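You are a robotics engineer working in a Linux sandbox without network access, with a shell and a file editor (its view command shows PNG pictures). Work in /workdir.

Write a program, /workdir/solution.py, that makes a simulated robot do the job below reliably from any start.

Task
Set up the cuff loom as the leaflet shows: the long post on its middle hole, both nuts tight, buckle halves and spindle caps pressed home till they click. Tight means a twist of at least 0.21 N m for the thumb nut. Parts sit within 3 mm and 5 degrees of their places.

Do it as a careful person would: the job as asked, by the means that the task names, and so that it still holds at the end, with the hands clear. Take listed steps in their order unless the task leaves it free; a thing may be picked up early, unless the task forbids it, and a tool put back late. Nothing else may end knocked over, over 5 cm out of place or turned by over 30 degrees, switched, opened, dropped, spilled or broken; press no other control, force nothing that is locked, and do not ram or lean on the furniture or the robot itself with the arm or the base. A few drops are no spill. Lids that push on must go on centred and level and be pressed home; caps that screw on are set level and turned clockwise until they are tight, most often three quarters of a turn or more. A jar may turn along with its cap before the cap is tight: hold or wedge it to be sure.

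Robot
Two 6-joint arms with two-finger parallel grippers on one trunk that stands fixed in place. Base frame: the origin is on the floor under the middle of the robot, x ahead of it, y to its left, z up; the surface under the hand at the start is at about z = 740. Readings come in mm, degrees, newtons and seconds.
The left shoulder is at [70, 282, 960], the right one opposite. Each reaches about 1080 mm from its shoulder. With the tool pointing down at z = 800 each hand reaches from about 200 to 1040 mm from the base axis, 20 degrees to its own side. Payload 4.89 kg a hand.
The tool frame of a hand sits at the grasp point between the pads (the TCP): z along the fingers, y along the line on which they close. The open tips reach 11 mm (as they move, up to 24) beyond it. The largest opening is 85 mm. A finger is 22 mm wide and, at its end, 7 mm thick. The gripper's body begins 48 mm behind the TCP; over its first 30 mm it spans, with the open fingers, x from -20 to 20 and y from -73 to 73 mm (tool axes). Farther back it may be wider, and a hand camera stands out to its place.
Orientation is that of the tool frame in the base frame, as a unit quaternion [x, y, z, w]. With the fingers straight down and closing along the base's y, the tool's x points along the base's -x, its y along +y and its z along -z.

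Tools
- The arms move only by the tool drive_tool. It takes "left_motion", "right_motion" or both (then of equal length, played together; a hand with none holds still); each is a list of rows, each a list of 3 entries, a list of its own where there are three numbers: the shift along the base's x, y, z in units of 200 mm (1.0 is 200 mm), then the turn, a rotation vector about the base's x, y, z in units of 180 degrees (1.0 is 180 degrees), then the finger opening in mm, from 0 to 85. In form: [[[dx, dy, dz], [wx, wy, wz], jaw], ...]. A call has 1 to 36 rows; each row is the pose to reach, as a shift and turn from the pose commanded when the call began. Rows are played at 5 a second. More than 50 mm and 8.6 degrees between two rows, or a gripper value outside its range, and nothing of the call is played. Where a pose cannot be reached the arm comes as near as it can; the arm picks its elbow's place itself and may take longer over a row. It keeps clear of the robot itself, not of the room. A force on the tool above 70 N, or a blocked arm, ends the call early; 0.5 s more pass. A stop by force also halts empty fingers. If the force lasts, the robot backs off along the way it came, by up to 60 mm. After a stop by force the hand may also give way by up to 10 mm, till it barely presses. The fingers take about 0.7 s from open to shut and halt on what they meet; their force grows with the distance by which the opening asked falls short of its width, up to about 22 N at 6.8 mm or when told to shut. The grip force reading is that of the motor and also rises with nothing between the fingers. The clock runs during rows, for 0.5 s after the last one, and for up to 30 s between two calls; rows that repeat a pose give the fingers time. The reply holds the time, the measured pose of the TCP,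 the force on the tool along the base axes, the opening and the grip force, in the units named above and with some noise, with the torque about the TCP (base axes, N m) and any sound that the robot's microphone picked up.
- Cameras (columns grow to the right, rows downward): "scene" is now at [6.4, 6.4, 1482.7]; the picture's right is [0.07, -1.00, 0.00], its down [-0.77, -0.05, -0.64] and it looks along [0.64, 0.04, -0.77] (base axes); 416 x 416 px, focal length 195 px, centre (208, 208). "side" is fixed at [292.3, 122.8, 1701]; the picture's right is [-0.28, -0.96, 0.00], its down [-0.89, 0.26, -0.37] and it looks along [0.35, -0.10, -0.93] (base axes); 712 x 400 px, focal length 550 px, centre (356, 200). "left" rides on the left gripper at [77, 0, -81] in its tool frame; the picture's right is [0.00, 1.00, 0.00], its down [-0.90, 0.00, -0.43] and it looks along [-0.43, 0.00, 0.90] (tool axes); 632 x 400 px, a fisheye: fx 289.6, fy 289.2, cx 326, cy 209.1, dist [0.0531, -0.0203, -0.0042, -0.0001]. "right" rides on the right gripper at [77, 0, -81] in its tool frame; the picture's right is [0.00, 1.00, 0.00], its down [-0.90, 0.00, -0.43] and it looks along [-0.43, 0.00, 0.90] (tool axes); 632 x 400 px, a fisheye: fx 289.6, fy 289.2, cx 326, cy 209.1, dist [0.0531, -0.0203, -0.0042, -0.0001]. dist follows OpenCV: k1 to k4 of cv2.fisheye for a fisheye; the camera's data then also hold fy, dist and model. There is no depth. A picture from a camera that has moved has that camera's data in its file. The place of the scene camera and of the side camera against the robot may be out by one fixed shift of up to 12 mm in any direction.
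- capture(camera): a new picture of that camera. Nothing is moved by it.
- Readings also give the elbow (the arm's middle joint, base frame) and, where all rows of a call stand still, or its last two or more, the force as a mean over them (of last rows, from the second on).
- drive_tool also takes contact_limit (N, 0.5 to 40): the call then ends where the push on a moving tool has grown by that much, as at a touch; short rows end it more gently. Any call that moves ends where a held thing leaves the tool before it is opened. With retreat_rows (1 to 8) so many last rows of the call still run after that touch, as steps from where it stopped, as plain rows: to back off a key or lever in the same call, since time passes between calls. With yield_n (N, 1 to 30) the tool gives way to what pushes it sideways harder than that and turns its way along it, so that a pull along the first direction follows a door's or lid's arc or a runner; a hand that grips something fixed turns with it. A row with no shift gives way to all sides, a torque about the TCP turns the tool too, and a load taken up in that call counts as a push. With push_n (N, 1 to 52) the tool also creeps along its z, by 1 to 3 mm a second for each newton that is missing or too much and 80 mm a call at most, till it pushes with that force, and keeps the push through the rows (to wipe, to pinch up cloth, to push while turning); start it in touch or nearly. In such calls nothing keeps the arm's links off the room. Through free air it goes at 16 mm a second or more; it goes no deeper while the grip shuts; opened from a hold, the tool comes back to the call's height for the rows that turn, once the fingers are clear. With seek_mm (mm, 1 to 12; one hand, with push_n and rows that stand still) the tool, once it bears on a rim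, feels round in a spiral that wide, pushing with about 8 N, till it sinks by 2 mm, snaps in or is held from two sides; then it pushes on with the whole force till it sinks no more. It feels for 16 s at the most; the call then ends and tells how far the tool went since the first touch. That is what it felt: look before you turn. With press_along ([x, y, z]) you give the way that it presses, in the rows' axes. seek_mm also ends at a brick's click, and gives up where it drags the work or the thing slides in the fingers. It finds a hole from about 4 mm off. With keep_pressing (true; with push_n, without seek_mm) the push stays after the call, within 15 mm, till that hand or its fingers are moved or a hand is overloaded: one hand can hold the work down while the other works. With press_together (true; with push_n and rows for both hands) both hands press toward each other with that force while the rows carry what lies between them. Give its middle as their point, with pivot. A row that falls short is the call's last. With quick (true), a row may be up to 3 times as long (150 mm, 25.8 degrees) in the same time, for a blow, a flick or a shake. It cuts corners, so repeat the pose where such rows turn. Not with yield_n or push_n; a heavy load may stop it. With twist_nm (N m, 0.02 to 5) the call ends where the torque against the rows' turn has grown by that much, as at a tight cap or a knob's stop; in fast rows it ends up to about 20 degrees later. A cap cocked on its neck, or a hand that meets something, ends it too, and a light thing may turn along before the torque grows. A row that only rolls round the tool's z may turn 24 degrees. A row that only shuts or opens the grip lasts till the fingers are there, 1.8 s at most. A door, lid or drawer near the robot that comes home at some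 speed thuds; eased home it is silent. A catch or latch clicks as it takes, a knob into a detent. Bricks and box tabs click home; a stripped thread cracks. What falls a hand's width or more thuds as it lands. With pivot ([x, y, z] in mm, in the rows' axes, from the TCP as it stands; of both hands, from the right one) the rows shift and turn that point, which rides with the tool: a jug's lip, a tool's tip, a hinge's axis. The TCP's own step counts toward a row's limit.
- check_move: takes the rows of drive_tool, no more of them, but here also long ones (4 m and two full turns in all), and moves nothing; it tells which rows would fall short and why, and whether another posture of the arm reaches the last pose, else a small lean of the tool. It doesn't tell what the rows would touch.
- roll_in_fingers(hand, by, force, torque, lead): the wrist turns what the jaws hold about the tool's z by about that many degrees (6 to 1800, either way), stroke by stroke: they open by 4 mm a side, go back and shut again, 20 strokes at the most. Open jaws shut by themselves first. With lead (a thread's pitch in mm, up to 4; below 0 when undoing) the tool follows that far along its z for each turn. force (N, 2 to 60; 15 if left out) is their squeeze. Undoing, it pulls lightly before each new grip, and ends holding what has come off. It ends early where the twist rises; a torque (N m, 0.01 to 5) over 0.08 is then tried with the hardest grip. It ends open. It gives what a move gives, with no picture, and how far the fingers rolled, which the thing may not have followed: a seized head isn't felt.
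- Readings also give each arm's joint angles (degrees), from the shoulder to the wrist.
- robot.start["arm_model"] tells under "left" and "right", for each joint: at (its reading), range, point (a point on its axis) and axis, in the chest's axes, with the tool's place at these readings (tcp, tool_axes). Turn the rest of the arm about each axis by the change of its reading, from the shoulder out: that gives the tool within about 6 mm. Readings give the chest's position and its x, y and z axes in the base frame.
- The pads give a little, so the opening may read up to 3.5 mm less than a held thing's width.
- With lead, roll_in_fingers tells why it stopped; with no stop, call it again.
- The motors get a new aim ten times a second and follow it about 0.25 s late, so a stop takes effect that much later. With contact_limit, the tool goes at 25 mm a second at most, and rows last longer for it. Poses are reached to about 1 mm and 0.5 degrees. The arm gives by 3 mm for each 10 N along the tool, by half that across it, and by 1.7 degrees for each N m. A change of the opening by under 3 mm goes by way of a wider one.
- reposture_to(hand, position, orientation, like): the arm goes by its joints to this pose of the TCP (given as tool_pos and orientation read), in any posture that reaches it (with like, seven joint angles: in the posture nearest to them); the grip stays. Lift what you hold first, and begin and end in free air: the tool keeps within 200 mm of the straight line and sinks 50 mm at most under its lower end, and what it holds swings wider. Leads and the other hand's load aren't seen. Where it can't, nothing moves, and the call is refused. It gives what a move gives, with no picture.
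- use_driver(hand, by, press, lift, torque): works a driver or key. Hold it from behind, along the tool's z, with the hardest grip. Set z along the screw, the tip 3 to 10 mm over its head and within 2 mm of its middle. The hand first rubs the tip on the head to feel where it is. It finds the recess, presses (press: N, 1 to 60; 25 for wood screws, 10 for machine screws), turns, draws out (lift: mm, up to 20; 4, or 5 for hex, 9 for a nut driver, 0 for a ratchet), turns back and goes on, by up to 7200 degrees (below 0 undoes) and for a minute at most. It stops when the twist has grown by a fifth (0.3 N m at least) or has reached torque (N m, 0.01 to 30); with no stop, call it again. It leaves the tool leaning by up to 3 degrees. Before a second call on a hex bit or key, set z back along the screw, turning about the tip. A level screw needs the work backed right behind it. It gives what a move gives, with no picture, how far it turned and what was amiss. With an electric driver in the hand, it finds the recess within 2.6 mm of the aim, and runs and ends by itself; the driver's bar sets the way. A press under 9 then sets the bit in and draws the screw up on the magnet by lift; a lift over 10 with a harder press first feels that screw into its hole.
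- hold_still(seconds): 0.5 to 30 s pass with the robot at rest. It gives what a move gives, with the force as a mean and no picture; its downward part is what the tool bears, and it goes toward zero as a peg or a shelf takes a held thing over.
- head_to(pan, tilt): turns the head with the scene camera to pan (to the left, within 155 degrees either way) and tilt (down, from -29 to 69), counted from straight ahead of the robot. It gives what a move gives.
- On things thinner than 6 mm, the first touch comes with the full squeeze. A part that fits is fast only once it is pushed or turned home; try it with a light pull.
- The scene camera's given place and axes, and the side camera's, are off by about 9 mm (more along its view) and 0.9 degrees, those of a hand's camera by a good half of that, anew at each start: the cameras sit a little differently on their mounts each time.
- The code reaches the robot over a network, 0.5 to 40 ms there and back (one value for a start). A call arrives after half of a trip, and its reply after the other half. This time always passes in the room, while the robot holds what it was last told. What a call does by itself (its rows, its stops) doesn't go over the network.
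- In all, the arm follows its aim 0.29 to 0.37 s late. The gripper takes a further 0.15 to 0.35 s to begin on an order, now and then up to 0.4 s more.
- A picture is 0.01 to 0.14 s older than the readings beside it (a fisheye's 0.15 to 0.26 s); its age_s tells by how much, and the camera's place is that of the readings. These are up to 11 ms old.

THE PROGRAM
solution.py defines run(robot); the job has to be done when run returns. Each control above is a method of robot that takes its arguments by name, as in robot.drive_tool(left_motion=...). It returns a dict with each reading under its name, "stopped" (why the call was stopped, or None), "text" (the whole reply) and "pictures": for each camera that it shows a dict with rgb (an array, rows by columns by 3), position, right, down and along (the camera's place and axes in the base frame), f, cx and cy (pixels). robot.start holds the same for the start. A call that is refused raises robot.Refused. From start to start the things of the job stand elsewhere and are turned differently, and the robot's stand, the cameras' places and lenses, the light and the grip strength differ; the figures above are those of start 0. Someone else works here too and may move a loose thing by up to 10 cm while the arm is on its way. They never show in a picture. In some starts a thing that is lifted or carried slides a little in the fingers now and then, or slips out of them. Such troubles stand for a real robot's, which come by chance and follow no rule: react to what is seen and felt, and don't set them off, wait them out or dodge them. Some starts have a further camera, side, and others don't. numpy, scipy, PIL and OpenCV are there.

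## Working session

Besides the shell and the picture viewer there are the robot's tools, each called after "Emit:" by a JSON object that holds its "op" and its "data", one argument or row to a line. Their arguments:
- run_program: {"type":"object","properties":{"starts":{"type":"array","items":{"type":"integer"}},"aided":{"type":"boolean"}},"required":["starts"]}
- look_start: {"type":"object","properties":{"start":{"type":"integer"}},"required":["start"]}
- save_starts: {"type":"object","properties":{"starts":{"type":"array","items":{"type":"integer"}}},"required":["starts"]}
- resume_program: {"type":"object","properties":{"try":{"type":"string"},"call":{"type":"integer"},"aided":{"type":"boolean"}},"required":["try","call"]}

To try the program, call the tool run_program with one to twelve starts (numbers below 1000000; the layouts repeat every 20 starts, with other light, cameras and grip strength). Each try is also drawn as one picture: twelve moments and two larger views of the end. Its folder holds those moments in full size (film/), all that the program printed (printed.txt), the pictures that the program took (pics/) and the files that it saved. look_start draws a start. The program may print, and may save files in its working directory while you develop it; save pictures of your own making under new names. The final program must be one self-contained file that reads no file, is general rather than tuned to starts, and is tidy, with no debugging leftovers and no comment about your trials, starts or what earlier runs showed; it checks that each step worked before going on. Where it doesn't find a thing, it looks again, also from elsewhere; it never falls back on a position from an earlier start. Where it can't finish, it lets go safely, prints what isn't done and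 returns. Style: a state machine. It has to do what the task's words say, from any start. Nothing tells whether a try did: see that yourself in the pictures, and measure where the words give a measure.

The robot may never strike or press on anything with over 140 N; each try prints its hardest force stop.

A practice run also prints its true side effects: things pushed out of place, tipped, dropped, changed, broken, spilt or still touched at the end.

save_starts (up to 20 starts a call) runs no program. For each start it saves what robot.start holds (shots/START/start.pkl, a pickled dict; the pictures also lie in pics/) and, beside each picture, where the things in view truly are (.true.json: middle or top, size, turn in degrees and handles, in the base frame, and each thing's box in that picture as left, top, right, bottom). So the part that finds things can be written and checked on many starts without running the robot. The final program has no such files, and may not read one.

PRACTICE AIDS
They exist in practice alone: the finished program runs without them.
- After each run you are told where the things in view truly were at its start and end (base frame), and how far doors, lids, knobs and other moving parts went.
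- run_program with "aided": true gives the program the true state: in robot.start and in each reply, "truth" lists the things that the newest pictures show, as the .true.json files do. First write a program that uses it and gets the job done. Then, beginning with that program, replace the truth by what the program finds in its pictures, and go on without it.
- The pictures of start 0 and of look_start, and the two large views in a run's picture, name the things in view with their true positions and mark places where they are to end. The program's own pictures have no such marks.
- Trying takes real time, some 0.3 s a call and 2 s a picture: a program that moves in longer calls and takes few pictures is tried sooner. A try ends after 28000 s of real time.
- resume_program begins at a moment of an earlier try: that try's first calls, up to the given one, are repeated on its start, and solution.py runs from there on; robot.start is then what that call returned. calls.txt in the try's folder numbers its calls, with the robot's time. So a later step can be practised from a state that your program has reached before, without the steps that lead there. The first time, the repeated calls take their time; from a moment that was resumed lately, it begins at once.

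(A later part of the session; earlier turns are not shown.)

```bash
cd /workdir && cat src/i_work.py
```

```text
# ----------------------------------------------------------------------------- the state machine

class Worker:
    """Each state is a method that returns the next one. A Fault leads to `recover`."""

    def __init__(self, robot):
        self.robot, self.arms = robot, [Arm(robot, "left"), Arm(robot, "right")]
        self.bench, self.jobs = Bench(self.arms), leaflet()
        self.planner, self.arm = Planner(self.bench), self.arms[0]
        self.first_views = [arm.view(robot.start) for arm in self.arms]
        self.job = self.part = self.hold = self.in_hand = None
        self.hints, self.leads, self.searched, self.sweeps, self.misses = [], [], [], [], []
        self.faults = self.tries = 0

    def run(self):
        state = self.survey
        while state and self.faults < MOST_FAULTS + 4:
            try:
                state = state()
            except (Fault, self.robot.Refused) as fault:
                print(f"{self.job.name if self.job else 'survey'}: {fault}")
                self.faults += 1
                state = self.recover
        for job in self.jobs:
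            if not job.thing:
                print(f"not done: {job.name}")

    # Helpers.

    def hover(self, tool, part):
        """The pose above a tool pose from which a part is seen well."""
        height = max(CLEAR + 25, part.corners[:, 2].max() + 85)
        return self.arm.within_reach(pointing_down((*tool.p[:2], height), facing(tool)))

    def carrying(self, tool):
        """The pose above a tool pose at which the hand and its part clear everything."""
        points = np.vstack([self.in_hand(self.job.kind.shape.corners), hand_points(self.hold.width, self.hold.opening)])
        return tool.shifted((CLEAR - tool(points)[:, 2].min()) * UP)

    def gap(self):
        """From the held part's tip to its place: how far along the part's way, and across it."""
        job, home = self.job, self.planner.home(self.job)
        return job.axes @ home.R.T @ (home(job.tip) - (self.arm.pose @ self.in_hand)(job.tip))

    def along(self, *gap):
        """The shift in the base frame for one along and across the part's way."""
        return self.planner.home(self.job).R @ self.job.axes[:len(gap)].T @ gap

    def measure(self, view, thing, others=()):
        """Measures a mounted part within the play that it has. Gives the merit."""
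        if thing.kind is SPINDLE:
            spread, frame = (0.2, 0.2, 0, 1.5, 1.5, 0), Pose(p=thing.pose([0, 0, 7]))
        else:
            spread, frame = (1, 1, 0, 0, 0, 1), None
        merit, thing.pose = settle([view], thing.kind, thing.pose, [*self.bench.bodies(thing), *others],
                                   spread, frame=frame)
        return merit

    def measure_held(self, view):
        """Measures the part between the pads. If it has slid, it has done so in their plane."""
        tool, kind, others = self.arm.pose, self.job.kind, self.bench.bodies()
        pads = tool @ Pose(p=(0, 0, tip_reach(self.hold.width) - 10))
        fits = [settle([view], kind, tool @ self.in_hand, others, (2, 0.3, 0.5, 0, 0, 0.3), frame=pads)]
        for drop, lean in product((0, 4, 9), (0, -7, 7, -16, 16)) if fits[0][0] < 0.88 else ():
            start = (tool @ self.in_hand).turned(lean * tool.R[:, 1], pads.p).shifted(-drop * UP)
            merit, pose = settle([view], kind, start, others, (4, 0.3, 4, 0, 6, 0.3), (6, 3, 2, 2), pads)
            fits.append((merit - 0.04, pose))
        merit, self.part.pose = best_first(fits)[0]
        self.in_hand = tool.inv() @ self.part.pose
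        return merit

    def lose(self, spot=None):
        """Begins a search for the job's part, at the spot where it was last."""
        if self.part in self.bench.loose:
            self.bench.loose.remove(self.part)
        self.hints = [self.part.pose] if self.part else []
        self.part, self.leads = None, [] if spot is None else [spot]
        self.searched, self.sweeps = [], [600, 450, 720]
        return self.search

    # The states.

    def survey(self):
        views, self.first_views = self.first_views, []
        self.bench.survey(views)
        return self.choose

    def choose(self):
        """Takes up the next job, with the handiest of the parts for it."""
        self.job = next((job for job in self.jobs if not job.thing), None)
        if not self.job:
            return self.finish
        parts = [thing for thing in self.bench.loose if thing.kind is self.job.kind]
        if self.part not in parts:
            if not parts:
                return self.lose()
            self.part = cheapest((self.planner.taking(self.job, part, self.arms)[0], part) for part in parts)[1]
        return self.locate

    def search(self):
        """Looks for a missing part round each lead, and over the whole table for new leads."""
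        bench, kind = self.bench, self.job.kind
        if self.leads:
            self.searched.append(self.leads.pop(0))
            spot, views = self.searched[-1], bench.look_round(self.searched[-1])
        elif self.sweeps:
            spot, views = None, bench.overview(self.sweeps.pop(0))
        else:
            print(f"{self.job.name}: the {kind.name} is nowhere to be seen")
            return self.finish
        bench.check_bed(views) or bench.find_bed(views)
        if kind is SPINDLE and not bench.block and bench.find_block(views):
            return self.choose
        for merit, thing in bench.candidates(views, kind, spot, [self.planner.home(self.job), *self.hints], bool(self.hints)):
            if spot is not None and distance(thing.middle[:2], spot[:2]) < 70 and merit > 0.7:
                self.part = thing
                bench.loose.append(thing)
                return self.choose
            if merit > 0.45 and all(distance(thing.middle[:2], other[:2]) > 50 for other in self.searched + self.leads):
                self.leads.append(thing.middle)
        return self.search

    def locate(self):
        """Looks at the part from close above."""
        part, kind = self.part, self.part.kind
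        cost, self.arm, tool, self.hold = self.planner.taking(self.job, part, self.arms)
        if np.isinf(cost):
            raise Fault("neither hand reaches the part")
        self.bench.use(self.arm)
        self.arm.travel(self.hover(tool, part), jaw=min(self.hold.opening + 16, 85))
        view, others = self.arm.view(), self.bench.bodies(part)
        starts = [part.pose] if kind is SPINDLE else [part.pose, centred([view], kind, part.pose, others)]
        merit, pose = best_first(settle([view], kind, start, others) for start in starts)[0]
        if merit < (0.4 if kind is SPINDLE else 0.68):
            self.planner.failed.append(tool)
            raise Fault("the part isn't where it was")
        part.pose = kind.plainest(pose)
        return self.pick

    def pick(self):
        """Grips the part and lifts it."""
        arm, part, failed = self.arm, self.part, self.planner.failed
        cost, _, tool, hold = self.planner.taking(self.job, part, [arm])
        if np.isinf(cost):
            return self.locate
        failed.append(tool)
        arm.move(tool.at_height(arm.aim.p[2]), jaw=hold.opening)
        if arm.move(tool, step=4, contact_limit=TOUCH) and arm.pose.p[2] > tool.p[2] + 2:
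            raise Fault("the fingers met something on their way to the part")
        arm.grip(0)
        if not hold.width - 5 < arm.width < hold.width + 4.5:
            raise Fault(f"the fingers closed to {arm.width:.0f} mm, not on the part")
        error = arm.pose.inv() @ tool
        self.in_hand = Pose(turn(turn_vector(error.R) * (0, 1, 0)), error.p * (1, 0, 1)) @ hold.grasp.inv()
        self.hold, self.misses, self.tries, arm.held_width = hold, [], 0, arm.width
        self.bench.loose.remove(part)
        failed.pop()
        short, *across = self.gap()
        skew = turn_vector(self.planner.home(self.job).R.T @ part.pose.R) * (1, 1, not part.kind.is_round)
        if -10 < short < self.job.entry - 3 and np.hypot(*across) < 3 and np.linalg.norm(skew) < 10:
            return self.press
        arm.rise(self.carrying(arm.aim).p[2])
        return self.carry if hold.direct else self.set_down

    def carry(self):
        """Brings the part to where the camera sees both it and its place."""
        kind = self.job.kind
        cost, tool = self.planner.placing(self.job, self.arm, self.hold, self.in_hand, self.part)
        if cost >= BLOCKED:
            return self.set_down
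        back = 60 if kind.material == "blue" else 45 if kind.is_round else 0
        self.arm.travel(self.arm.within_reach(self.carrying(tool.shifted(-back * tool.R[:, 0]))))
        return self.aim

    def aim(self):
        """Measures the part in the hand, the bed, and what the part goes on."""
        job, bench, view, before = self.job, self.bench, self.arm.view(), self.in_hand
        if self.measure_held(view) < (0.35 if job.kind is SPINDLE else 0.6):
            raise Fault("the part isn't held as it should be")
        if distance(self.in_hand(job.tip), before(job.tip)) > 2:
            self.misses = []
        if not bench.check_bed([view], [self.part.body]):
            if bench.find_bed([view], [self.part.body]):
                return self.carry
            raise Fault("the bed isn't where it was")
        if job.base:
            self.measure(view, job.base.thing, [self.part.body])
        return self.approach

    def approach(self):
        """Brings the part to just before the mouth of its place."""
        arm, job, home = self.arm, self.job, self.planner.home(self.job)
        tool = cheapest((distance(pose.R, arm.aim.R), pose)
                        for pose in (home @ spin @ self.in_hand.inv() for spin in job.kind.turns))[1]
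        back, ready = (tool.shifted(self.along(-job.entry - gap)) for gap in (9, 3.5))
        arm.move(back.at_height(max(arm.aim.p[2], back.p[2])))
        if arm.move(back, (ready, 2), step=5, contact_limit=TOUCH) and self.gap()[0] > job.entry + 3:
            return self.withdraw
        return self.feel

    def feel(self):
        """Tries with a light touch whether the part enters, each time at the likeliest spot."""
        arm, job = self.arm, self.job
        start = arm.aim.shifted(self.along(*0.8 * (self.gap() + (-job.entry - 3, *likeliest(self.misses)))))
        touched = arm.move((start, 3), start.shifted(self.along(9.5)), step=1.5, rest=0, contact_limit=TOUCH)
        if touched and job.kind is SPINDLE and self.tries % 3 == 2 and self.gap()[0] > job.entry - 3.5:
            arm.drive([(arm.aim, 0)], push_n=job.force, seek_mm=4, press_along=self.along(1).tolist())
        short, *across = self.gap()
        if short < job.entry - 3.5 or "snap" in arm.text:
            return self.press
        self.misses.append(-np.array(across))
        if self.tries % 6 == 5:
            return self.withdraw
        self.tries += 1
        arm.move(arm.aim.shifted(self.along(min(short - job.entry, 0) - 3)), step=2)
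        return self.feel

    def press(self):
        """Pushes the part home: till it clicks or bears at full depth (twice, if it should click)."""
        arm, job, signs = self.arm, self.job, int("snap" in self.arm.text)
        for _ in range(3):
            rest = max(self.gap()[0], 0)
            near_home, beyond = (arm.aim.shifted(self.along(way)) for way in (max(rest - 3, 0), rest + 5))
            touched = arm.move((near_home, 3), beyond, step=1.5, contact_limit=job.force)
            signs += (touched and self.gap()[0] < job.slack) + 2 * ("snap" in arm.text)
            if signs > job.clicks:
                return self.fasten if job.kind is NUT else self.release
        print(f"{job.name}: stopped {self.gap()[0]:.1f} mm short of its place")
        return self.withdraw

    def withdraw(self):
        """Takes the part back out, to measure everything again."""
        arm = self.arm
        arm.move(arm.aim.shifted(self.along(min(self.gap()[0] - self.job.entry, 0) - 6)), step=3)
        arm.rise(self.carrying(arm.aim).p[2])
        self.tries += 6 - self.tries % 6
        if self.tries >= MOST_TRIES:
            raise Fault("it doesn't go on")
        return self.carry

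    def fasten(self):
        """Runs the nut down stroke by stroke, then twists it tight."""
        arm, home, wide, narrow = self.arm, self.planner.home(self.job), 38, 26
        yaw = facing(arm.aim) + wrap(home.yaw - facing(arm.aim), 180)
        z = home.p[2] + min(self.gap()[0], 0)
        arm.grip(wide)
        for _ in range(16):
            height = max(z, TABLE + BED_TOP + FOOT) + NUT.holds[0].grasp.p[2]
            first = pointing_down((*home.p[:2], height), yaw + SWING)
            arm.move(first, jaw=wide)
            rolls = [arm.aim @ Pose.flat(0, 0, 0, angle) for angle in np.linspace(0, 2 * SWING, 5)]
            stroke = [(pose, narrow) for pose in rolls + rolls[-1:]] + [(pose, wide) for pose in rolls[::-1] + rolls[:1]]
            z -= 3 * 2 * SWING / 360 * PITCH
            if arm.drive(3 * stroke, twist_nm=SNUG):
                arm.grip(wide)
                arm.move(first)
                arm.read(self.robot.roll_in_fingers(hand=arm.side, by=80, lead=PITCH, torque=TIGHT))
                arm.jaw = arm.width
                if "torque asked" in (arm.stopped or ""):
                    arm.grip(self.hold.opening)
                    arm.move(pointing_down(arm.aim.p, yaw))
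                    return self.release
        raise Fault("the nut doesn't get tight")

    def release(self):
        """Lets go of the part in its place, and rises to look at it."""
        arm, job, part = self.arm, self.job, self.part
        part.pose, self.in_hand = self.planner.home(job), None
        if job.kind is NUT:
            part.pose = part.pose.at_height(TABLE + BED_TOP + FOOT)
        arm.grip(self.hold.opening)
        above = self.hover(arm.aim, part)
        arm.move((arm.aim.shifted(30 * UP), 10), arm.aim.at_height(above.p[2]), above, rest=2)
        return self.check

    def check(self):
        """Looks whether the part has stayed in its place."""
        part, before = self.part, self.part.middle
        merit = self.measure(self.arm.view(), part)
        if merit < (0.4 if part.kind is SPINDLE else 0.55) or distance(part.middle, before) > 3:
            raise Fault("the part isn't in its place")
        print(f"{self.job.name}: done")
        self.job.thing, self.faults, self.planner.failed = part, 0, []
        self.bench.mounted.append(part)
        return self.choose

    def set_down(self):
        """Stands the part on a free spot, to take it anew."""
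        arm, part = self.arm, self.part
        tool = self.planner.setting_down(self.job, arm, self.hold, self.in_hand, part)
        self.planner.failed.append(tool)
        arm.travel(self.carrying(tool))
        self.measure_held(arm.view())
        arm.move(tool.shifted(-12 * UP), step=4, contact_limit=3)
        self.planner.failed.pop()
        part.pose, self.in_hand, arm.held_width = arm.pose @ self.in_hand, None, None
        arm.drive([(arm.aim, jaw) for jaw in np.linspace(arm.width, self.hold.opening + 6, 5)])
        arm.rise(CLEAR + 50)
        self.faults += 1
        return self.lose(part.middle) if self.faults < MOST_FAULTS else self.finish

    def recover(self):
        """Gets the hand free after a fault, and goes on from what is known."""
        arm = self.arm
        arm.read(self.robot.hold_still(seconds=0.5))
        if not self.job:
            return self.survey if self.faults < 5 and not self.jobs[0].thing else None
        if arm.held_width:
            arm.rise(self.carrying(arm.aim).p[2])
            return self.set_down
        spot = arm.pose.p if self.in_hand or not self.part else self.part.middle
        self.in_hand = None
        arm.grip(min(arm.width + 12, 85))
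        arm.rise(CLEAR + 50)
        return self.lose(spot) if self.faults < MOST_FAULTS else self.finish

    def finish(self):
        """Takes both hands away."""
        self.job = None
        for arm in self.arms:
            arm.park()


def run(robot):
    Worker(robot).run()
```

```bash
cd /workdir && cat src/a_head.py src/b_geom.py src/c_shape.py src/c_shape2.py src/c_shape3.py src/c_shape4.py
```

```text
"""Sets up the cuff loom: posts, thumb nuts, buckle halves, spindles, bobbins and caps.

Things are found by colour in the hand cameras' pictures and measured by fitting the edges of
their shapes. A state machine takes the leaflet's steps in order, checks each and repeats what
didn't work. Lengths are in mm, angles in degrees, forces in N.
"""
from functools import lru_cache
from itertools import product

import cv2
import numpy as np
from scipy.spatial.transform import Rotation

# ----------------------------------------------------------------------------- poses

UP = np.array([0.0, 0.0, 1.0])


def unit(v):
    v = np.asarray(v, float)
    return v / np.maximum(np.linalg.norm(v, axis=-1, keepdims=True), 1e-12)


def wrap(angle, period=360.0):
    return (angle + period / 2) % period - period / 2


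def turn(vector):
    """Rotation matrix of a rotation vector in degrees."""
    return cv2.Rodrigues(np.radians(np.asarray(vector, float)))[0]


def turn_vector(matrix):
    return Rotation.from_matrix(matrix).as_rotvec(degrees=True)


def heading(vector):
    return float(np.degrees(np.arctan2(vector[1], vector[0])))


def aligned(axis):
    """The attitude with its z along an axis and its y level."""
    return turn([0, 0, heading(axis)]) @ turn([0, np.degrees(np.arccos(np.clip(axis[2], -1, 1))), 0])


def distance(a, b):
    return float(np.linalg.norm(np.subtract(a, b)))


def cheapest(options):
    """The option with the lowest first entry."""
    return min(options, key=lambda option: option[0])


def best_first(options):
    return sorted(options, key=lambda option: -option[0])


class Pose:
    """A rigid frame: rotation R and origin p."""

    def __init__(self, R=None, p=(0, 0, 0)):
        self.R = np.eye(3) if R is None else np.array(R, float)
        self.p = np.array(p, float)

    @staticmethod
    def flat(x, y, z, yaw=0.0):
        return Pose(turn([0, 0, yaw]), (x, y, z))

    def __matmul__(self, other):
        return Pose(self.R @ other.R, self.R @ other.p + self.p)

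    def __call__(self, points):
        return np.asarray(points, float) @ self.R.T + self.p

    def inv(self):
        return Pose(self.R.T, -self.R.T @ self.p)

    def shifted(self, shift):
        return Pose(self.R, self.p + shift)

    def at_height(self, z):
        return Pose(self.R, (*self.p[:2], z))

    def turned(self, vector, point):
        """This frame turned about a point."""
        return Pose(turn(vector), point) @ self.shifted(-point)

    @property
    def yaw(self):
        return heading(self.R[:, 0])

    @property
    def tilt(self):
        return float(np.degrees(np.arccos(np.clip(self.R[2, 2], -1, 1))))


def pointing_down(point, yaw):
    """The tool pose with the fingers straight down and its x (the camera's side) toward yaw."""
    return Pose(turn([0, 0, yaw]) @ np.diag([1.0, -1.0, -1.0]), point)


def facing(tool):
    """The yaw that a tool would have without its lean."""
    return heading(tool.R[:, 1]) + 90


class Unknown:
    """A pose that a fit may move, by about `spread` along and about the axes of `frame`."""

    def __init__(self, pose, spread, frame=None):
        self.pose, self.frame = pose, frame or Pose(p=pose.p)
        self.local, self.spread = self.frame.inv() @ pose, np.array(spread, float)
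        self.free, self.values = np.flatnonzero(self.spread), np.zeros(6)

    def moved(self, step):
        values = self.values + step
        return self.frame @ Pose(turn(values[3:]), values[:3]) @ self.local

    def move(self, step):
        self.pose, self.values = self.moved(step), self.values + step

# ----------------------------------------------------------------------------- shapes

# For each material, the mix of red, green and blue in which it stands out from grey things.
CONTRAST = {
    "red": (1.0, -0.5, -0.5), "blue": (-0.9, 0.0, 0.9), "brass": (0.5, 0.5, -1.0),
    "orange": (0.9, 0.0, -0.9), "green": (-0.3, 1.0, -0.7), "wood": (1.0, 0.0, -1.0),
    "black": (-0.33, -0.33, -0.33), "metal": (0.0, 0.0, 0.0),
}
MATERIALS = list(CONTRAST)
MIX = np.array([CONTRAST[m] for m in MATERIALS] + [(0.0, 0.0, 0.0)])
METAL = MATERIALS.index("metal")


def circle(x, y, z, radius, sides=24):
    a = np.arange(sides) * 2 * np.pi / sides
    return np.c_[x + radius * np.cos(a), y + radius * np.sin(a), np.full(sides, z)]


class Shape:
    """A thing made of convex solids, with points along its edges and the faces beside them."""

    def __init__(self, spacing=2.0, rounding=0.0):
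        self.spacing, self.rounding = spacing, rounding
        self.solids = []
        self.samples = []

    def solid(self, lower, upper, material, smooth=False, edges=True):
        """The convex solid between two rings of corners."""
        lower, upper = np.array(lower, float), np.array(upper, float)
        middle = (lower.mean(0) + upper.mean(0)) / 2
        lower_next, upper_next = np.roll(lower, -1, 0), np.roll(upper, -1, 0)
        normals = [np.cross(upper_next - lower, upper - lower_next)]
        for ring in (lower, upper):
            normals.append(np.cross(ring - ring[0], np.roll(ring, -1, 0) - ring[0]).sum(0)[None])
        normals = unit(np.vstack(normals))
        anchors = np.vstack([lower, lower[:1], upper[:1]])
        normals *= np.sign(((anchors - middle) * normals).sum(1))[:, None]
        self.solids.append((normals, (normals * anchors).sum(1), MATERIALS.index(material),
                            np.vstack([lower, upper])))
        for i in range(len(lower) if edges else 0):
            self.edge(lower[i], lower_next[i], normals[i], normals[-2], material)
            self.edge(upper[i], upper_next[i], normals[i], normals[-1], material)
            self.edge(lower[i], upper[i], normals[i], normals[(i - 1) % len(lower)], material, smooth)
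        return self

    def edge(self, a, b, face, other_face, material, smooth=False, hole=False):
        count = max(1, int(np.linalg.norm(b - a) / self.spacing + 0.123))
        for t in (np.arange(count) + 0.5) / count:
            self.samples.append([*(a + t * (b - a)), *unit(b - a), *face, *other_face,
                                 MATERIALS.index(material), smooth, hole])

    def box(self, x0, x1, y0, y1, z0, z1, material, edges=True):
        corners = [(x0, y0), (x1, y0), (x1, y1), (x0, y1)]
        return self.solid([(*c, z0) for c in corners], [(*c, z1) for c in corners], material,
                          edges=edges)

    def wedge(self, back, front, material):
        """A taper along x between two rectangles, each (x, y0, y1, z0, z1)."""
        rings = [[(x, y0, z0), (x, y1, z0), (x, y1, z1), (x, y0, z1)]
                 for x, y0, y1, z0, z1 in (back, front)]
        return self.solid(*rings, material)

    def round(self, x, y, z0, z1, radius, material, top_radius=None, sides=24, edges=True):
        grow = 2 / (1 + np.cos(np.pi / sides))
        return self.solid(circle(x, y, z0, radius * grow, sides),
                          circle(x, y, z1, (top_radius or radius) * grow, sides),
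                          material, smooth=True, edges=edges)

    def hole(self, x, y, z, radius, material, side=1.0):
        """The rim of a hole in a level face."""
        rim = circle(x, y, z, radius * 1.009, 24)
        for a, b in zip(rim, np.roll(rim, -1, 0)):
            self.edge(a, b, side * UP, unit(np.array([x, y, z]) - (a + b) / 2), material, hole=True)
        return self

    def done(self):
        table = np.array(self.samples, float).reshape(-1, 15)
        self.points, self.tangents = table[:, 0:3], table[:, 3:6]
        self.faces = table[:, 6:12].reshape(-1, 2, 3)
        self.material = table[:, 12].astype(int)
        self.smooth, self.is_hole = table[:, 13] > 0, table[:, 14] > 0
        self.corners = np.vstack([s[3] for s in self.solids])
        self.starts = np.cumsum([0] + [len(s[3]) for s in self.solids])
        self.middles = np.array([s[3].mean(0) for s in self.solids])
        self.radii = np.array([np.linalg.norm(s[3] - s[3].mean(0), axis=1).max() for s in self.solids])
        self.middle = (self.corners.min(0) + self.corners.max(0)) / 2
        self.radius = np.linalg.norm(self.corners - self.middle, axis=1).max()
        return self

    def rounded(self, index, rays):
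        """Where these points of the outline show along these rays, the edges being rounded."""
        faces, side = self.faces[index], unit(np.cross(rays, self.tangents[index]))
        inward = faces.sum(1) / (1 + faces.prod(1).sum(1))[:, None]
        side *= np.sign((side * inward).sum(1))[:, None]
        outline = (np.einsum("nfk,nk->nf", faces, rays).prod(1) < 0) & ~self.is_hole[index]
        return self.points[index] + self.rounding * (side - inward) * outline[:, None]

    def in_the_way(self, eye, point, material):
        """The solids that may hide a point of some material, or be taken for it."""
        return [i for i, (normals, offsets, own, _) in enumerate(self.solids)
                if own == material or not ((normals @ eye > offsets) & (normals @ point > offsets)).any()]

    def cast(self, origin, rays):
        """How far each ray goes till it meets the shape, and the material there (-1: none)."""
        depth, material = np.full(len(rays), np.inf), np.full(len(rays), -1)
        toward = self.middles - origin
        close = (toward ** 2).sum(1)[:, None] - (toward @ rays.T) ** 2 <= self.radii[:, None] ** 2
        for i in np.flatnonzero(close.any(1)):
            (normals, offsets, own, _), index = self.solids[i], np.flatnonzero(close[i])
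            slope = normals @ rays[index].T + 1e-12
            t = (offsets - normals @ origin)[:, None] / slope
            enter, leave = np.where(slope < 0, t, -np.inf).max(0), np.where(slope > 0, t, np.inf).min(0)
            hit = (enter < leave) & (enter > 0) & (enter < depth[index])
            depth[index[hit]], material[index[hit]] = enter[hit], own
        return depth, material
# ----------------------------------------------------------------------------- the kit

BED_TOP, STUD_TOP, FOOT, BUCKLE_BASE, BUCKLE = 18.0, 42.0, 8.0, 48.5, 12.6
STUDS = {"short": -185.0, "long": 165.0}
TAB_HOLES = {"orange": (-45.0, 75.0), "green": (45.0, 75.0)}


def bed_shape():
    """The origin is under the long plate's middle; x runs to the long post, y to the tab."""
    shape = Shape(5.0).box(-219.5, 219.5, -41.8, 41.8, 0, 17.7, "metal")
    shape.box(-69.9, 69.9, 41.8, 104.9, 0, 17.7, "metal")
    for side in (1, -1):
        shape.box(-215, 215, side * 21, side * 25, 17.7, 21.8, "metal")
    shape.spacing = 1.5
    for x, y in TAB_HOLES.values():
        shape.hole(x, y, BED_TOP, 4.2, "metal")
    for x in STUDS.values():
        shape.round(x, 0, BED_TOP, STUD_TOP, 3.7, "metal", sides=16)
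    return shape.done()


def add_prongs(shape, x, z, material):
    low, high, tip = z - 3.6, z + 3.6, (z - 2.05, z + 2.05)
    shape.box(x, x + 20, -2.4, 2.4, low, high, material)
    shape.wedge((x + 20, -2.4, 2.4, low, high), (x + 24.3, -1.35, 1.35, *tip), material)
    for side in (1, -1):
        shape.box(x, x + 10.5, side * 9.7, side * 12.6, low, high, material)
        shape.box(x + 10.5, x + 15.5, side * 9.7, side * 13.8, low, high, material)
        shape.wedge((x + 15.5, side * 9.7, side * 13.8, low, high),
                    (x + 23.4, side * 8.1, side * 10.3, *tip), material)
    return shape


def add_socket(shape, x, z, material):
    top = z + BUCKLE
    shape.box(x - 8.4, x, -16.85, 16.85, z, top, material)
    shape.box(x - 31.7, x - 26.2, -16.85, 16.85, z, top, material)
    shape.box(x - 26.2, x - 8.4, -11.65, 11.65, z + 0.4, z + 2, material)
    return shape.box(x - 26.2, x - 8.4, -11.65, 11.65, top - 2, top - 0.4, material)


def add_loop(shape, x):
    for side in (1, -1):
        shape.box(x - 9.6, x, side * 13.3, side * 16.7, 3.3, 9.5, "red")
    return shape.box(x - 13.8, x - 9.6, -16.7, 16.7, 3.3, 9.5, "red")


def post_shape(foot_length, holes):
    """The origin is under the tower's middle; x is the way that the buckle faces."""
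    shape = Shape(1.5, 1.1).box(-foot_length, 8.5, -20, 20, 0, FOOT, "blue")
    shape.box(-8.5, 8.5, -20, 20, FOOT, BUCKLE_BASE, "blue")
    for x in holes:
        shape.hole(x, 0, FOOT, 4.7, "blue")
    return shape


def long_post_shape():
    shape = post_shape(96.3, (-44.2, -64.3, -84.4))
    shape.box(-9.3, 10.3, -16.7, 16.7, BUCKLE_BASE, BUCKLE_BASE + BUCKLE, "black")
    return add_prongs(shape, 10.3, BUCKLE_BASE + BUCKLE / 2, "black").done()


def short_post_shape():
    return add_socket(post_shape(55.95, (-44.0,)), 22.7, BUCKLE_BASE, "black").done()


def tongue_shape():
    shape = Shape(1.5, 0.7).box(-11.4, 0, -16.6, 16.6, 0, BUCKLE, "red")
    return add_loop(add_prongs(shape, 0, BUCKLE / 2, "red"), -11.4).done()


def socket_shape():
    return add_loop(add_socket(Shape(1.5, 0.7), 0, 0, "red"), -31.5).done()


def nut_shape():
    shape = Shape(1.5, 0.7).round(0, 0, 5, 15, 14.6, "brass").round(0, 0, 0, 5, 7.7, "brass")
    return shape.hole(0, 0, 15, 4.2, "brass").hole(0, 0, 0, 4.2, "brass", -1).done()


def spindle_shape():
    shape = Shape(1.5).round(0, 0, 0, 14, 4, "metal", sides=16).round(0, 0, 14, 18, 9, "metal")
    shape.round(0, 0, 18, 73.8, 3.9, "metal", sides=16)
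    return shape.round(0, 0, 73.8, 75, 3.9, "metal", 2.8, sides=16).done()


def bobbin_shape(colour):
    shape = Shape(2.0, 0.6).round(0, 0, 3.2, 40.8, 22.4, colour)
    shape.round(0, 0, 0, 3.2, 26, colour, sides=48).round(0, 0, 40.8, 44, 26, colour, sides=48)
    return shape.hole(0, 0, 44, 4.45, colour).hole(0, 0, 0, 4.45, colour, -1).done()


def cap_shape():
    shape = Shape(1.5, 0.4).round(0, 0, 0, 13.5, 9.85, "black")
    return shape.round(0, 0, 13.5, 17.8, 9.85, "black", 6.1).done()


def block_shape():
    """The wooden block in which the spindles are kept."""
    return Shape(2.0).box(-49.7, 49.7, -19.7, 19.7, 0, 15.7, "wood").done()
# ----------------------------------------------------------------------------- the hand

def tip_reach(opening):
    """How far the finger tips stand beyond the TCP."""
    return float(np.sqrt(57.49 ** 2 - (opening / 2 - 5.7) ** 2) - 33.0)


def gripper_shape(opening):
    """Rough bodies of both fingers in the tool frame, to know what they hide."""
    shape, tip = Shape(), tip_reach(opening)
    for side in (1, -1):
        for half, inner, outer, back, front in ((11.8, -0.6, 8.5, -38, 0), (9, 7, 14.5, -45, -2),
                                                (20.5, -2, 16, -80, -35), (15, 12, 36, -80, -41),
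                                                (15, 30, 50, -90, -55)):
            shape.box(-half, half, side * (opening / 2 + inner), side * (opening / 2 + outer),
                      tip + back, tip + front, "black", edges=False)
    return shape.box(-21, 21, -40, 40, -80, -38, "black", edges=False).done()


@lru_cache(maxsize=None)
def hand_points(width, opening, swept=True):
    """Points all over the hand as it opens round a width, with the room it sweeps in closing."""
    tip, half, points = tip_reach(width), opening / 2, []
    for box in ((-11, 11, width / 2 if swept else half, half + 8, tip - 38, tip),
                (-11, 11, half, half + 14.5, tip - 38, tip - 12),
                (-20, 20, half, min(half + 36, 73), tip - 55, tip - 35),
                (-20, 20, 0, min(half + 50, 73), -80, tip - 55),
                (-45, 45, 0, 45, -200, -78), (40, 105, 0, 30, -110, -64)):
        low, high = np.array(box[::2]), np.array(box[1::2])
        spacing = 5 if high[2] > tip - 20 else 10
        steps = [np.linspace(a, b, int((b - a) / spacing) + 2) for a, b in zip(low, high)]
        grid = np.array(list(product(*steps)))
        points.append(grid[((grid == low) | (grid == high)).any(1)])
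    return np.vstack([np.vstack(points) * (1, side, 1) for side in (1, -1)])
# ----------------------------------------------------------------------------- parts and holds

class Hold:
    """A way to grip a part: the tool's pose in the part's frame, and the width between the pads.

    With a `direct` hold the part can be mounted; with any other it has to be set down first.
    """

    def __init__(self, grasp, width, spare=16.0, penalty=0.0, direct=True):
        self.grasp, self.width, self.opening = grasp, width, width + spare
        self.penalty, self.direct = penalty, direct


class Kind:
    """A sort of part.

    Upright, it is gripped across its y: `grip` is its width there and the x and z of the finger
    tips. Lying otherwise it is taken by one of the `pinches`: (point, yaw of the tool, width).
    """

    def __init__(self, name, shape, material, size, grip=(0, 0, 0), pinches=(), is_round=False,
                 reversible=False):
        self.name, self.shape, self.material, self.size = name, shape, material, size
        self.pinches, self.is_round, self.reversible = pinches, is_round, reversible
        self.turns = [Pose.flat(0, 0, 0, yaw) for yaw in range(0, 360, 10 if is_round else 360)]
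        width, x, z = grip
        self.holds = [Hold(pointing_down((x, 0, z + tip_reach(width)), yaw), width, penalty=penalty)
                      for yaw, penalty in ((180, 0), (0, 3))[:1 if is_round else 2]]

    def odd_holds(self, pose):
        """Holds with a leaning tool for a part that lies so, as (turn of the part, hold).

        They are the better the more upright they let the part be set down.
        """
        for spin, (point, yaw, width), lean in product(self.turns, self.pinches, range(-180, 180, 10)):
            for side in (0,) if self.is_round else (0, 180):
                frame = pointing_down(point, yaw + side) @ Pose(turn([0, lean, 0]))
                tool = pose @ spin @ frame
                if abs(tool.R[2, 1]) > 0.45 or tool.tilt < 120:
                    continue
                penalty = (max(0, lean - 50, -35 - lean) / 2 + abs(lean) / 15 + 10 * abs(tool.R[2, 1])
                           + ((180 - tool.tilt) / 25) ** 2)
                for across, beyond, spare in product((0, -4, 4, -7.5, 7.5), (9, 5.5, 3), (16, 8)):
                    grasp = frame @ Pose(p=(across, 0, beyond - tip_reach(width)))
                    slight = (across / 5) ** 2 + 12 / beyond + 16 / spare
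                    yield spin, Hold(grasp, width, spare, penalty + slight, direct=self is SPINDLE)

    def plainest(self, pose):
        """Of the poses in which a part is the same, the most upright, with a round one's y level."""
        middle = self.shape.middle
        if self.reversible and pose.tilt > 90:
            pose = pose @ Pose().turned([180, 0, 0], middle)
        if self.is_round:
            pose = Pose(aligned(pose.R[:, 2]), pose.p)
        return pose


class Thing:
    def __init__(self, kind, pose):
        self.kind, self.pose = kind, pose

    @property
    def middle(self):
        return self.pose(self.kind.shape.middle)

    @property
    def corners(self):
        return self.pose(self.kind.shape.corners)

    @property
    def body(self):
        return self.kind.shape, self.pose


BED = Kind("bed", bed_shape(), "metal", 220)
POST_PINCHES = [((0, 0, 28), 0, 40), ((0, 0, 14), 0, 40), ((0, 9, 26), 90, 17), ((0, -9, 26), 90, 17)]
SHORT_POST = Kind("short post", short_post_shape(), "blue", 50, (40, 0, 19.3),
                  [*POST_PINCHES, ((-30, 0, 4), 0, 40)])
LONG_POST = Kind("long post", long_post_shape(), "blue", 62, (40, 0, 19.3),
                 [*POST_PINCHES, ((-40, 0, 4), 0, 40)])
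TONGUE = Kind("buckle tongue", tongue_shape(), "red", 33, (34, -13, 2),
              [((-8, 0, 6.3), 0, 34), ((-0.5, 0, 6.3), 90, 49)], reversible=True)
SOCKET = Kind("buckle socket", socket_shape(), "red", 36, (34, -31, 2),
              [((-31, 0, 6.3), 0, 34), ((-5, 0, 6.3), 0, 34), ((-22.6, 0, 6.3), 90, 45.5)], reversible=True)
NUT = Kind("thumb nut", nut_shape(), "brass", 27, (29.5, 0, 7), [((0, 0, 10), 0, 29.5)], is_round=True)
SPINDLE = Kind("spindle", spindle_shape(), "metal", 26, (8, 0, 53),
               [((0, 0, z), 0, 8) for z in (36, 48, 60)], is_round=True)
ORANGE, GREEN = (Kind(f"{colour} bobbin", bobbin_shape(colour), colour, 54, (52, 0, 30), [((0, 0, 22), 0, 48)],
                      is_round=True, reversible=True) for colour in ("orange", "green"))
CAP = Kind("spindle cap", cap_shape(), "black", 20, (20, 0, 4), [((0, 0, 8), 0, 20)], is_round=True)
BLOCK = Kind("spindle block", block_shape(), "wood", 62)
IN_BLOCK = [Pose(p=(x, 0, 4)) for x in (-26, 26)]
```

```bash
cd /workdir && cat src/d_view.py src/d_view2.py
```

```text
# ----------------------------------------------------------------------------- pictures

MOUNT = Pose(turn([0, -25.42, 0]) @ turn([0, 0, 90]), (77.0, 0.0, -81.0))
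MOUNT_SPREAD = (4, 4, 6, 0.6, 0.6, 0.6)

# Lowest hue, highest hue and least saturation of each coloured material.
TINTS = {"red": (-25, 7, 0.33), "orange": (7, 27, 0.42), "wood": (22, 43, 0.25),
         "brass": (36, 66, 0.42), "green": (85, 140, 0.18), "blue": (200, 240, 0.40)}
# The share of that saturation which is left at each brightness.
GLARE = np.interp(np.arange(256), (150, 215, 250), (1, 0.8, 0.33))


class View:
    """One picture of a hand camera. `mount` is that camera's place on the tool, an Unknown."""

    def __init__(self, picture, tool, opening, mount):
        self.rgb = np.asarray(picture["rgb"])
        self.tool, self.mount = tool, mount
        self.focal = np.array([picture["f"], picture.get("fy", picture["f"])], float)
        self.centre = np.array([picture["cx"], picture["cy"]], float)
        self.dist = np.array(picture["dist"], float)
        self.gripper = (gripper_shape(opening), tool)
        self.colour = self.balanced()
        self.masks = {}

    def balanced(self):
        """The picture scaled so that the grey of the table has no tint and a value of 160."""
        image = self.rgb.astype(np.float32)
        pixels = image[::4, ::4].reshape(-1, 3)
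        light = pixels.mean(1)
        grey = pixels[(light > 70) & (light < 235) & (np.ptp(pixels, axis=1) < 0.25 * light)]
        if len(grey) < 100:
            return image
        tint = np.median(grey / grey.mean(1, keepdims=True), axis=0)
        return image * (160.0 / np.median(grey.mean(1)) / tint).astype(np.float32)

    @property
    def camera(self):
        return self.tool @ self.mount.pose

    def bend(self, angle):
        square, k = angle * angle, self.dist
        return 1 + square * (k[0] + square * (k[1] + square * (k[2] + square * k[3])))

    def pixels(self, local):
        """Pixels of points given in the camera's frame."""
        across = np.maximum(np.hypot(local[..., 0], local[..., 1]), 1e-9)
        angle = np.minimum(np.arctan2(across, local[..., 2]), 1.5)
        scale = angle * self.bend(angle) / across
        return local[..., :2] * scale[..., None] * self.focal + self.centre

    def project(self, points):
        return self.pixels(self.camera.inv()(points))

    def rays(self, pixels):
        """Directions in the base frame along which pixels look."""
        flat = (np.asarray(pixels, float) - self.centre) / self.focal
        across = np.maximum(np.linalg.norm(flat, axis=-1), 1e-9)
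        angle = across
        for _ in range(5):
            angle = across / self.bend(angle)
        local = np.concatenate([flat * (np.sin(angle) / across)[..., None],
                                np.cos(angle)[..., None]], -1)
        return local @ self.camera.R.T

    def on_level(self, pixels, z):
        rays, origin = self.rays(pixels), self.camera.p
        return origin + rays * ((z - origin[2]) / np.minimum(rays[..., 2], -1e-3))[..., None]

    def inside(self, pixels, margin=3):
        rows, columns = self.rgb.shape[:2]
        return ((pixels[..., 0] > margin) & (pixels[..., 0] < columns - 1 - margin)
                & (pixels[..., 1] > margin) & (pixels[..., 1] < rows - 1 - margin)
                & (np.linalg.norm((pixels - self.centre) / self.focal, axis=-1) < 1.04))

    def sample(self, image, pixels, interpolation=cv2.INTER_LINEAR):
        pixels = pixels.astype(np.float32)
        return cv2.remap(image, pixels[..., 0], pixels[..., 1], interpolation)

    def cast(self, shape, pose, rays):
        return shape.cast(pose.inv()(self.camera.p), rays @ pose.R)

    def first_met(self, bodies, rays):
        """How far each ray goes till it meets one of the bodies, and the material there."""
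        depth, material = np.full(len(rays), np.inf), np.full(len(rays), -1)
        for body in bodies:
            its_depth, its_material = self.cast(*body, rays)
            depth, material = np.minimum(depth, its_depth), np.where(its_depth < depth, its_material, material)
        return depth, material

    def mask(self, name):
        """The pixels of a material, of the bare "table", or all that are "clear" of the hand."""
        if name not in self.masks:
            self.masks[name] = self.clear() if name == "clear" else self.coloured(name)
        return self.masks[name]

    def clear(self):
        rows, columns = self.rgb.shape[:2]
        grid = np.stack(np.meshgrid(np.arange(1.5, columns, 4), np.arange(1.5, rows, 4)), -1)
        open_ = self.cast(*self.gripper, self.rays(grid).reshape(-1, 3))[1] < 0
        clear = (self.inside(grid) & open_.reshape(grid.shape[:2])).astype(np.float32)
        return cv2.resize(clear, (columns, rows)) > 0.8

    def coloured(self, name):
        hue, saturation, value = cv2.split(cv2.cvtColor(self.colour, cv2.COLOR_RGB2HSV))
        if name in TINTS:
            low, high, least = TINTS[name]
            glare = GLARE[self.rgb.max(2)]
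            found = ((hue - low) % 360 < high - low) & (saturation > least * glare) & (value > 35)
        elif name == "black":
            small = np.where(self.mask("clear"), np.clip(value, 125, 165), 160)[::4, ::4]
            around = cv2.resize(cv2.medianBlur(small.astype(np.uint8), 41), value.shape[::-1])
            bluish = cv2.blur(self.colour[..., 2] - self.colour[..., 0], (3, 3))
            found = (value - 2 * bluish < 0.5 * around) & (value < 0.8 * around) & (saturation < 0.4)
        else:
            rough = cv2.morphologyEx(cv2.blur(value, (2, 2)), cv2.MORPH_GRADIENT, np.ones((3, 3)))
            found = (saturation < 0.12) & (rough < 16) & (value > 85) & (value < 205)
        return found & self.mask("clear")

    def draw(self, image, corner, shape, pose, solids, shades):
        """Paints solids of a shape, the farthest first, into a window of the picture."""
        corners = np.round((self.project(pose(shape.corners)) - corner) * 8).astype(np.int32)
        depth = np.linalg.norm(pose(shape.middles) - self.camera.p, axis=1)
        for i in sorted(solids, key=lambda i: -depth[i]):
            outline = cv2.convexHull(corners[shape.starts[i]:shape.starts[i + 1]])
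            cv2.fillConvexPoly(image, outline, shades[i], shift=3)

    def overlap(self, kind, pose, others=()):
        """How well a part at a pose covers its colour's patch.

        Gives the pixels in both, the pixels in either, and the pixel shift that would centre it.
        """
        shape, material, eye = kind.shape, MATERIALS.index(kind.material), self.camera.p
        middle, outline = pose(shape.middle), self.project(pose(shape.corners))
        margin = int(2 + 8 * self.focal[0] / distance(middle, eye))
        low = np.maximum(outline.min(0).astype(int) - margin, 0)
        high = np.minimum(outline.max(0).astype(int) + margin, self.rgb.shape[1::-1])
        if (high - low < 3).any():
            return 0, 0, np.zeros(2)
        image, window = np.zeros((high - low)[::-1], np.uint8), np.s_[low[1]:high[1], low[0]:high[0]]
        shades = [1 if solid[2] == material else 2 for solid in shape.solids]
        self.draw(image, low, shape, pose, range(len(shades)), shades)
        whole = (image == 1).sum()
        for other, place in others:
            solids = other.in_the_way(*place.inv()([eye, middle]), material)
            if solids:
                self.draw(image, low, other, place, solids, [2] * len(other.solids))
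        clear = self.mask("clear")[window] & (image != 2)
        model = (image == 1) & clear
        if model.sum() <= 0.3 * whole:
            return 0, 0, np.zeros(2)
        around = cv2.dilate(model.astype(np.uint8), np.ones((2 * margin + 1,) * 2)) > 0
        patch = self.mask(kind.material)[window] & clear & around
        shift = np.argwhere(patch).mean(0) - np.argwhere(model).mean(0) if patch.any() else np.zeros(2)
        return int((model & patch).sum()), int((model | patch).sum()), shift[::-1]
# ----------------------------------------------------------------------------- edge fitting

class Edges:
    """The edges of a shape that a view should show, and where the picture has them."""

    def __init__(self, view, shape, pose, reach, others=()):
        self.view = view
        pixels = view.project(pose(shape.points))
        eye = pose.inv()(view.camera.p)
        depth = np.linalg.norm(shape.points - eye, axis=1)
        rays = (shape.points - eye) / depth[:, None]
        shown = np.einsum("nfk,nk->nf", shape.faces, rays) < 0
        outline = shown[:, 0] != shown[:, 1]
        crease = shown.all(1) & ~shape.smooth & (shape.material == METAL)
        index = np.flatnonzero(np.where(shape.is_hole, shown[:, 0], outline | crease) & view.inside(pixels))
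        index = index[shape.cast(eye, rays[index])[0] > depth[index] - 0.25]

        along = view.project(pose(shape.points[index] + 0.1 * shape.tangents[index])) - pixels[index]
        normal = unit(along)[:, ::-1] * (1, -1)
        outward = view.project(pose(shape.points[index] + 0.1 * shape.faces[index].sum(1)))
        normal *= np.where(((outward - pixels[index]) * normal).sum(1) < 0, -1, 1)[:, None]
        keep, materials = np.linalg.norm(along, axis=1) > 0.03, []
        for step, beyond in ((-1.5, 0), (2.0, 30)):
            beside = view.rays(pixels[index] + step * normal)
            own_depth, own = view.cast(shape, pose, beside)
            other_depth, other = view.first_met(others, beside)
            materials.append(np.where(other_depth < own_depth, other, own))
            keep &= other_depth > depth[index] - 3
            keep &= view.cast(*view.gripper, beside)[0] > depth[index] + beyond
        (inner, outer), own = materials, shape.material[index]
        plain = shape.is_hole[index] | ((own == METAL) & ((outer == METAL) | (outer < 0)))
        keep &= plain | ((inner == own) & (outer != own))

        self.points, self.normal = shape.rounded(index[keep], rays[index[keep]]), normal[keep]
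        self.search(view.project(pose(self.points)), (MIX[own] - MIX[outer])[keep], plain[keep], reach)

    def search(self, pixels, mix, plain, reach):
        """Looks across each edge for the steepest change of the right kind."""
        self.found, self.weight = pixels, np.zeros(len(pixels))
        if not len(pixels):
            return
        steps = np.arange(-np.ceil(reach) - 1.5, np.ceil(reach) + 1.6, 0.5)
        line = pixels[:, None] + steps[None, :, None] * self.normal[:, None]
        beside = 0.8 * self.normal[:, None, ::-1] * (1, -1)
        profile = sum(self.view.sample(self.view.colour, line + k * beside, cv2.INTER_CUBIC)
                      for k in (-1, 0, 1)) / 3
        change = (profile[:, :-4] + profile[:, 1:-3] - profile[:, 3:-1] - profile[:, 4:]) / 2
        steep = np.where(plain[:, None], np.linalg.norm(change, axis=2) / 1.7,
                         np.einsum("nsc,nc->ns", change, mix))
        steps = steps[2:-2]
        peak = (steep[:, 1:-1] >= steep[:, :-2]) & (steep[:, 1:-1] > steep[:, 2:])
        merit = peak * np.maximum(steep[:, 1:-1], 0) * np.exp(-(steps[1:-1] / reach) ** 2)
        best, rows = merit.argmax(1) + 1, np.arange(len(pixels))
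        before, top, after = (steep[rows, best + k] for k in (-1, 0, 1))
        offset = steps[best] + 0.25 * (before - after) / np.minimum(before - 2 * top + after, -1e-6)
        good = (merit.max(1) > 0) & (top > 4)
        self.found = pixels + np.where(good, offset, 0)[:, None] * self.normal
        self.weight = np.where(good, np.minimum(top / 20, 1), 0)

    def misses(self, pose, mount):
        """Pixels by which the edges of the shape at this pose miss those found."""
        local = ((self.view.tool @ mount).inv() @ pose)(self.points)
        return ((self.view.pixels(local) - self.found) * self.normal).sum(1)


def solve(sightings, unknowns, reach):
    """Moves the unknowns (things' poses, cameras' mounts) so that edges meet those found.

    `sightings` pairs Edges with the Unknown of their thing. Gives the share of edges that meet.
    """
    columns = [(unknown, i) for unknown in unknowns for i in unknown.free]
    weight = np.concatenate([edges.weight for edges, _ in sightings])
    if (weight > 0).sum() < 8:
        return 0.0
    miss, slopes = [], []
    for edges, thing in sightings:
        mount = edges.view.mount
        miss.append(edges.misses(thing.pose, mount.pose))
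        slopes.append(np.zeros((len(edges.weight), len(columns))))
        for k, (unknown, i) in enumerate(columns):
            if unknown in (thing, mount):
                poses = [u.moved(0.01 * np.eye(6)[i]) if u is unknown else u.pose for u in (thing, mount)]
                slopes[-1][:, k] = (edges.misses(*poses) - miss[-1]) * 100
    miss, slopes = np.concatenate(miss), np.vstack(slopes)
    prior = np.array([2.0 / unknown.spread[i] ** 2 for unknown, i in columns])
    values, step = np.array([unknown.values[i] for unknown, i in columns]), np.zeros(len(columns))
    for soft in np.array([1, 0.7, 0.5, 0.35, 0.25, 0.25]) * reach:
        weighted = slopes.T * weight / (1 + ((miss + slopes @ step) / soft) ** 2)
        step = -np.linalg.solve(weighted @ slopes + np.diag(prior), weighted @ miss + prior * values)
    for (unknown, i), amount in zip(columns, step):
        unknown.move(amount * np.eye(6)[i])
    return float(np.mean((np.abs(miss + slopes @ step) < 1.0) & (weight > 0)))


def fit(views, shape, pose, spread, reaches=(4, 2, 2), frame=None, others=()):
    """Moves a shape till its edges lie on the pictures'. Gives the pose and the share that do."""
    thing, share = Unknown(pose, spread, frame), 0.0
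    for reach in reaches:
        share = solve([(Edges(view, shape, thing.pose, reach, others), thing) for view in views],
                      [thing], reach)
    return thing.pose, share
```

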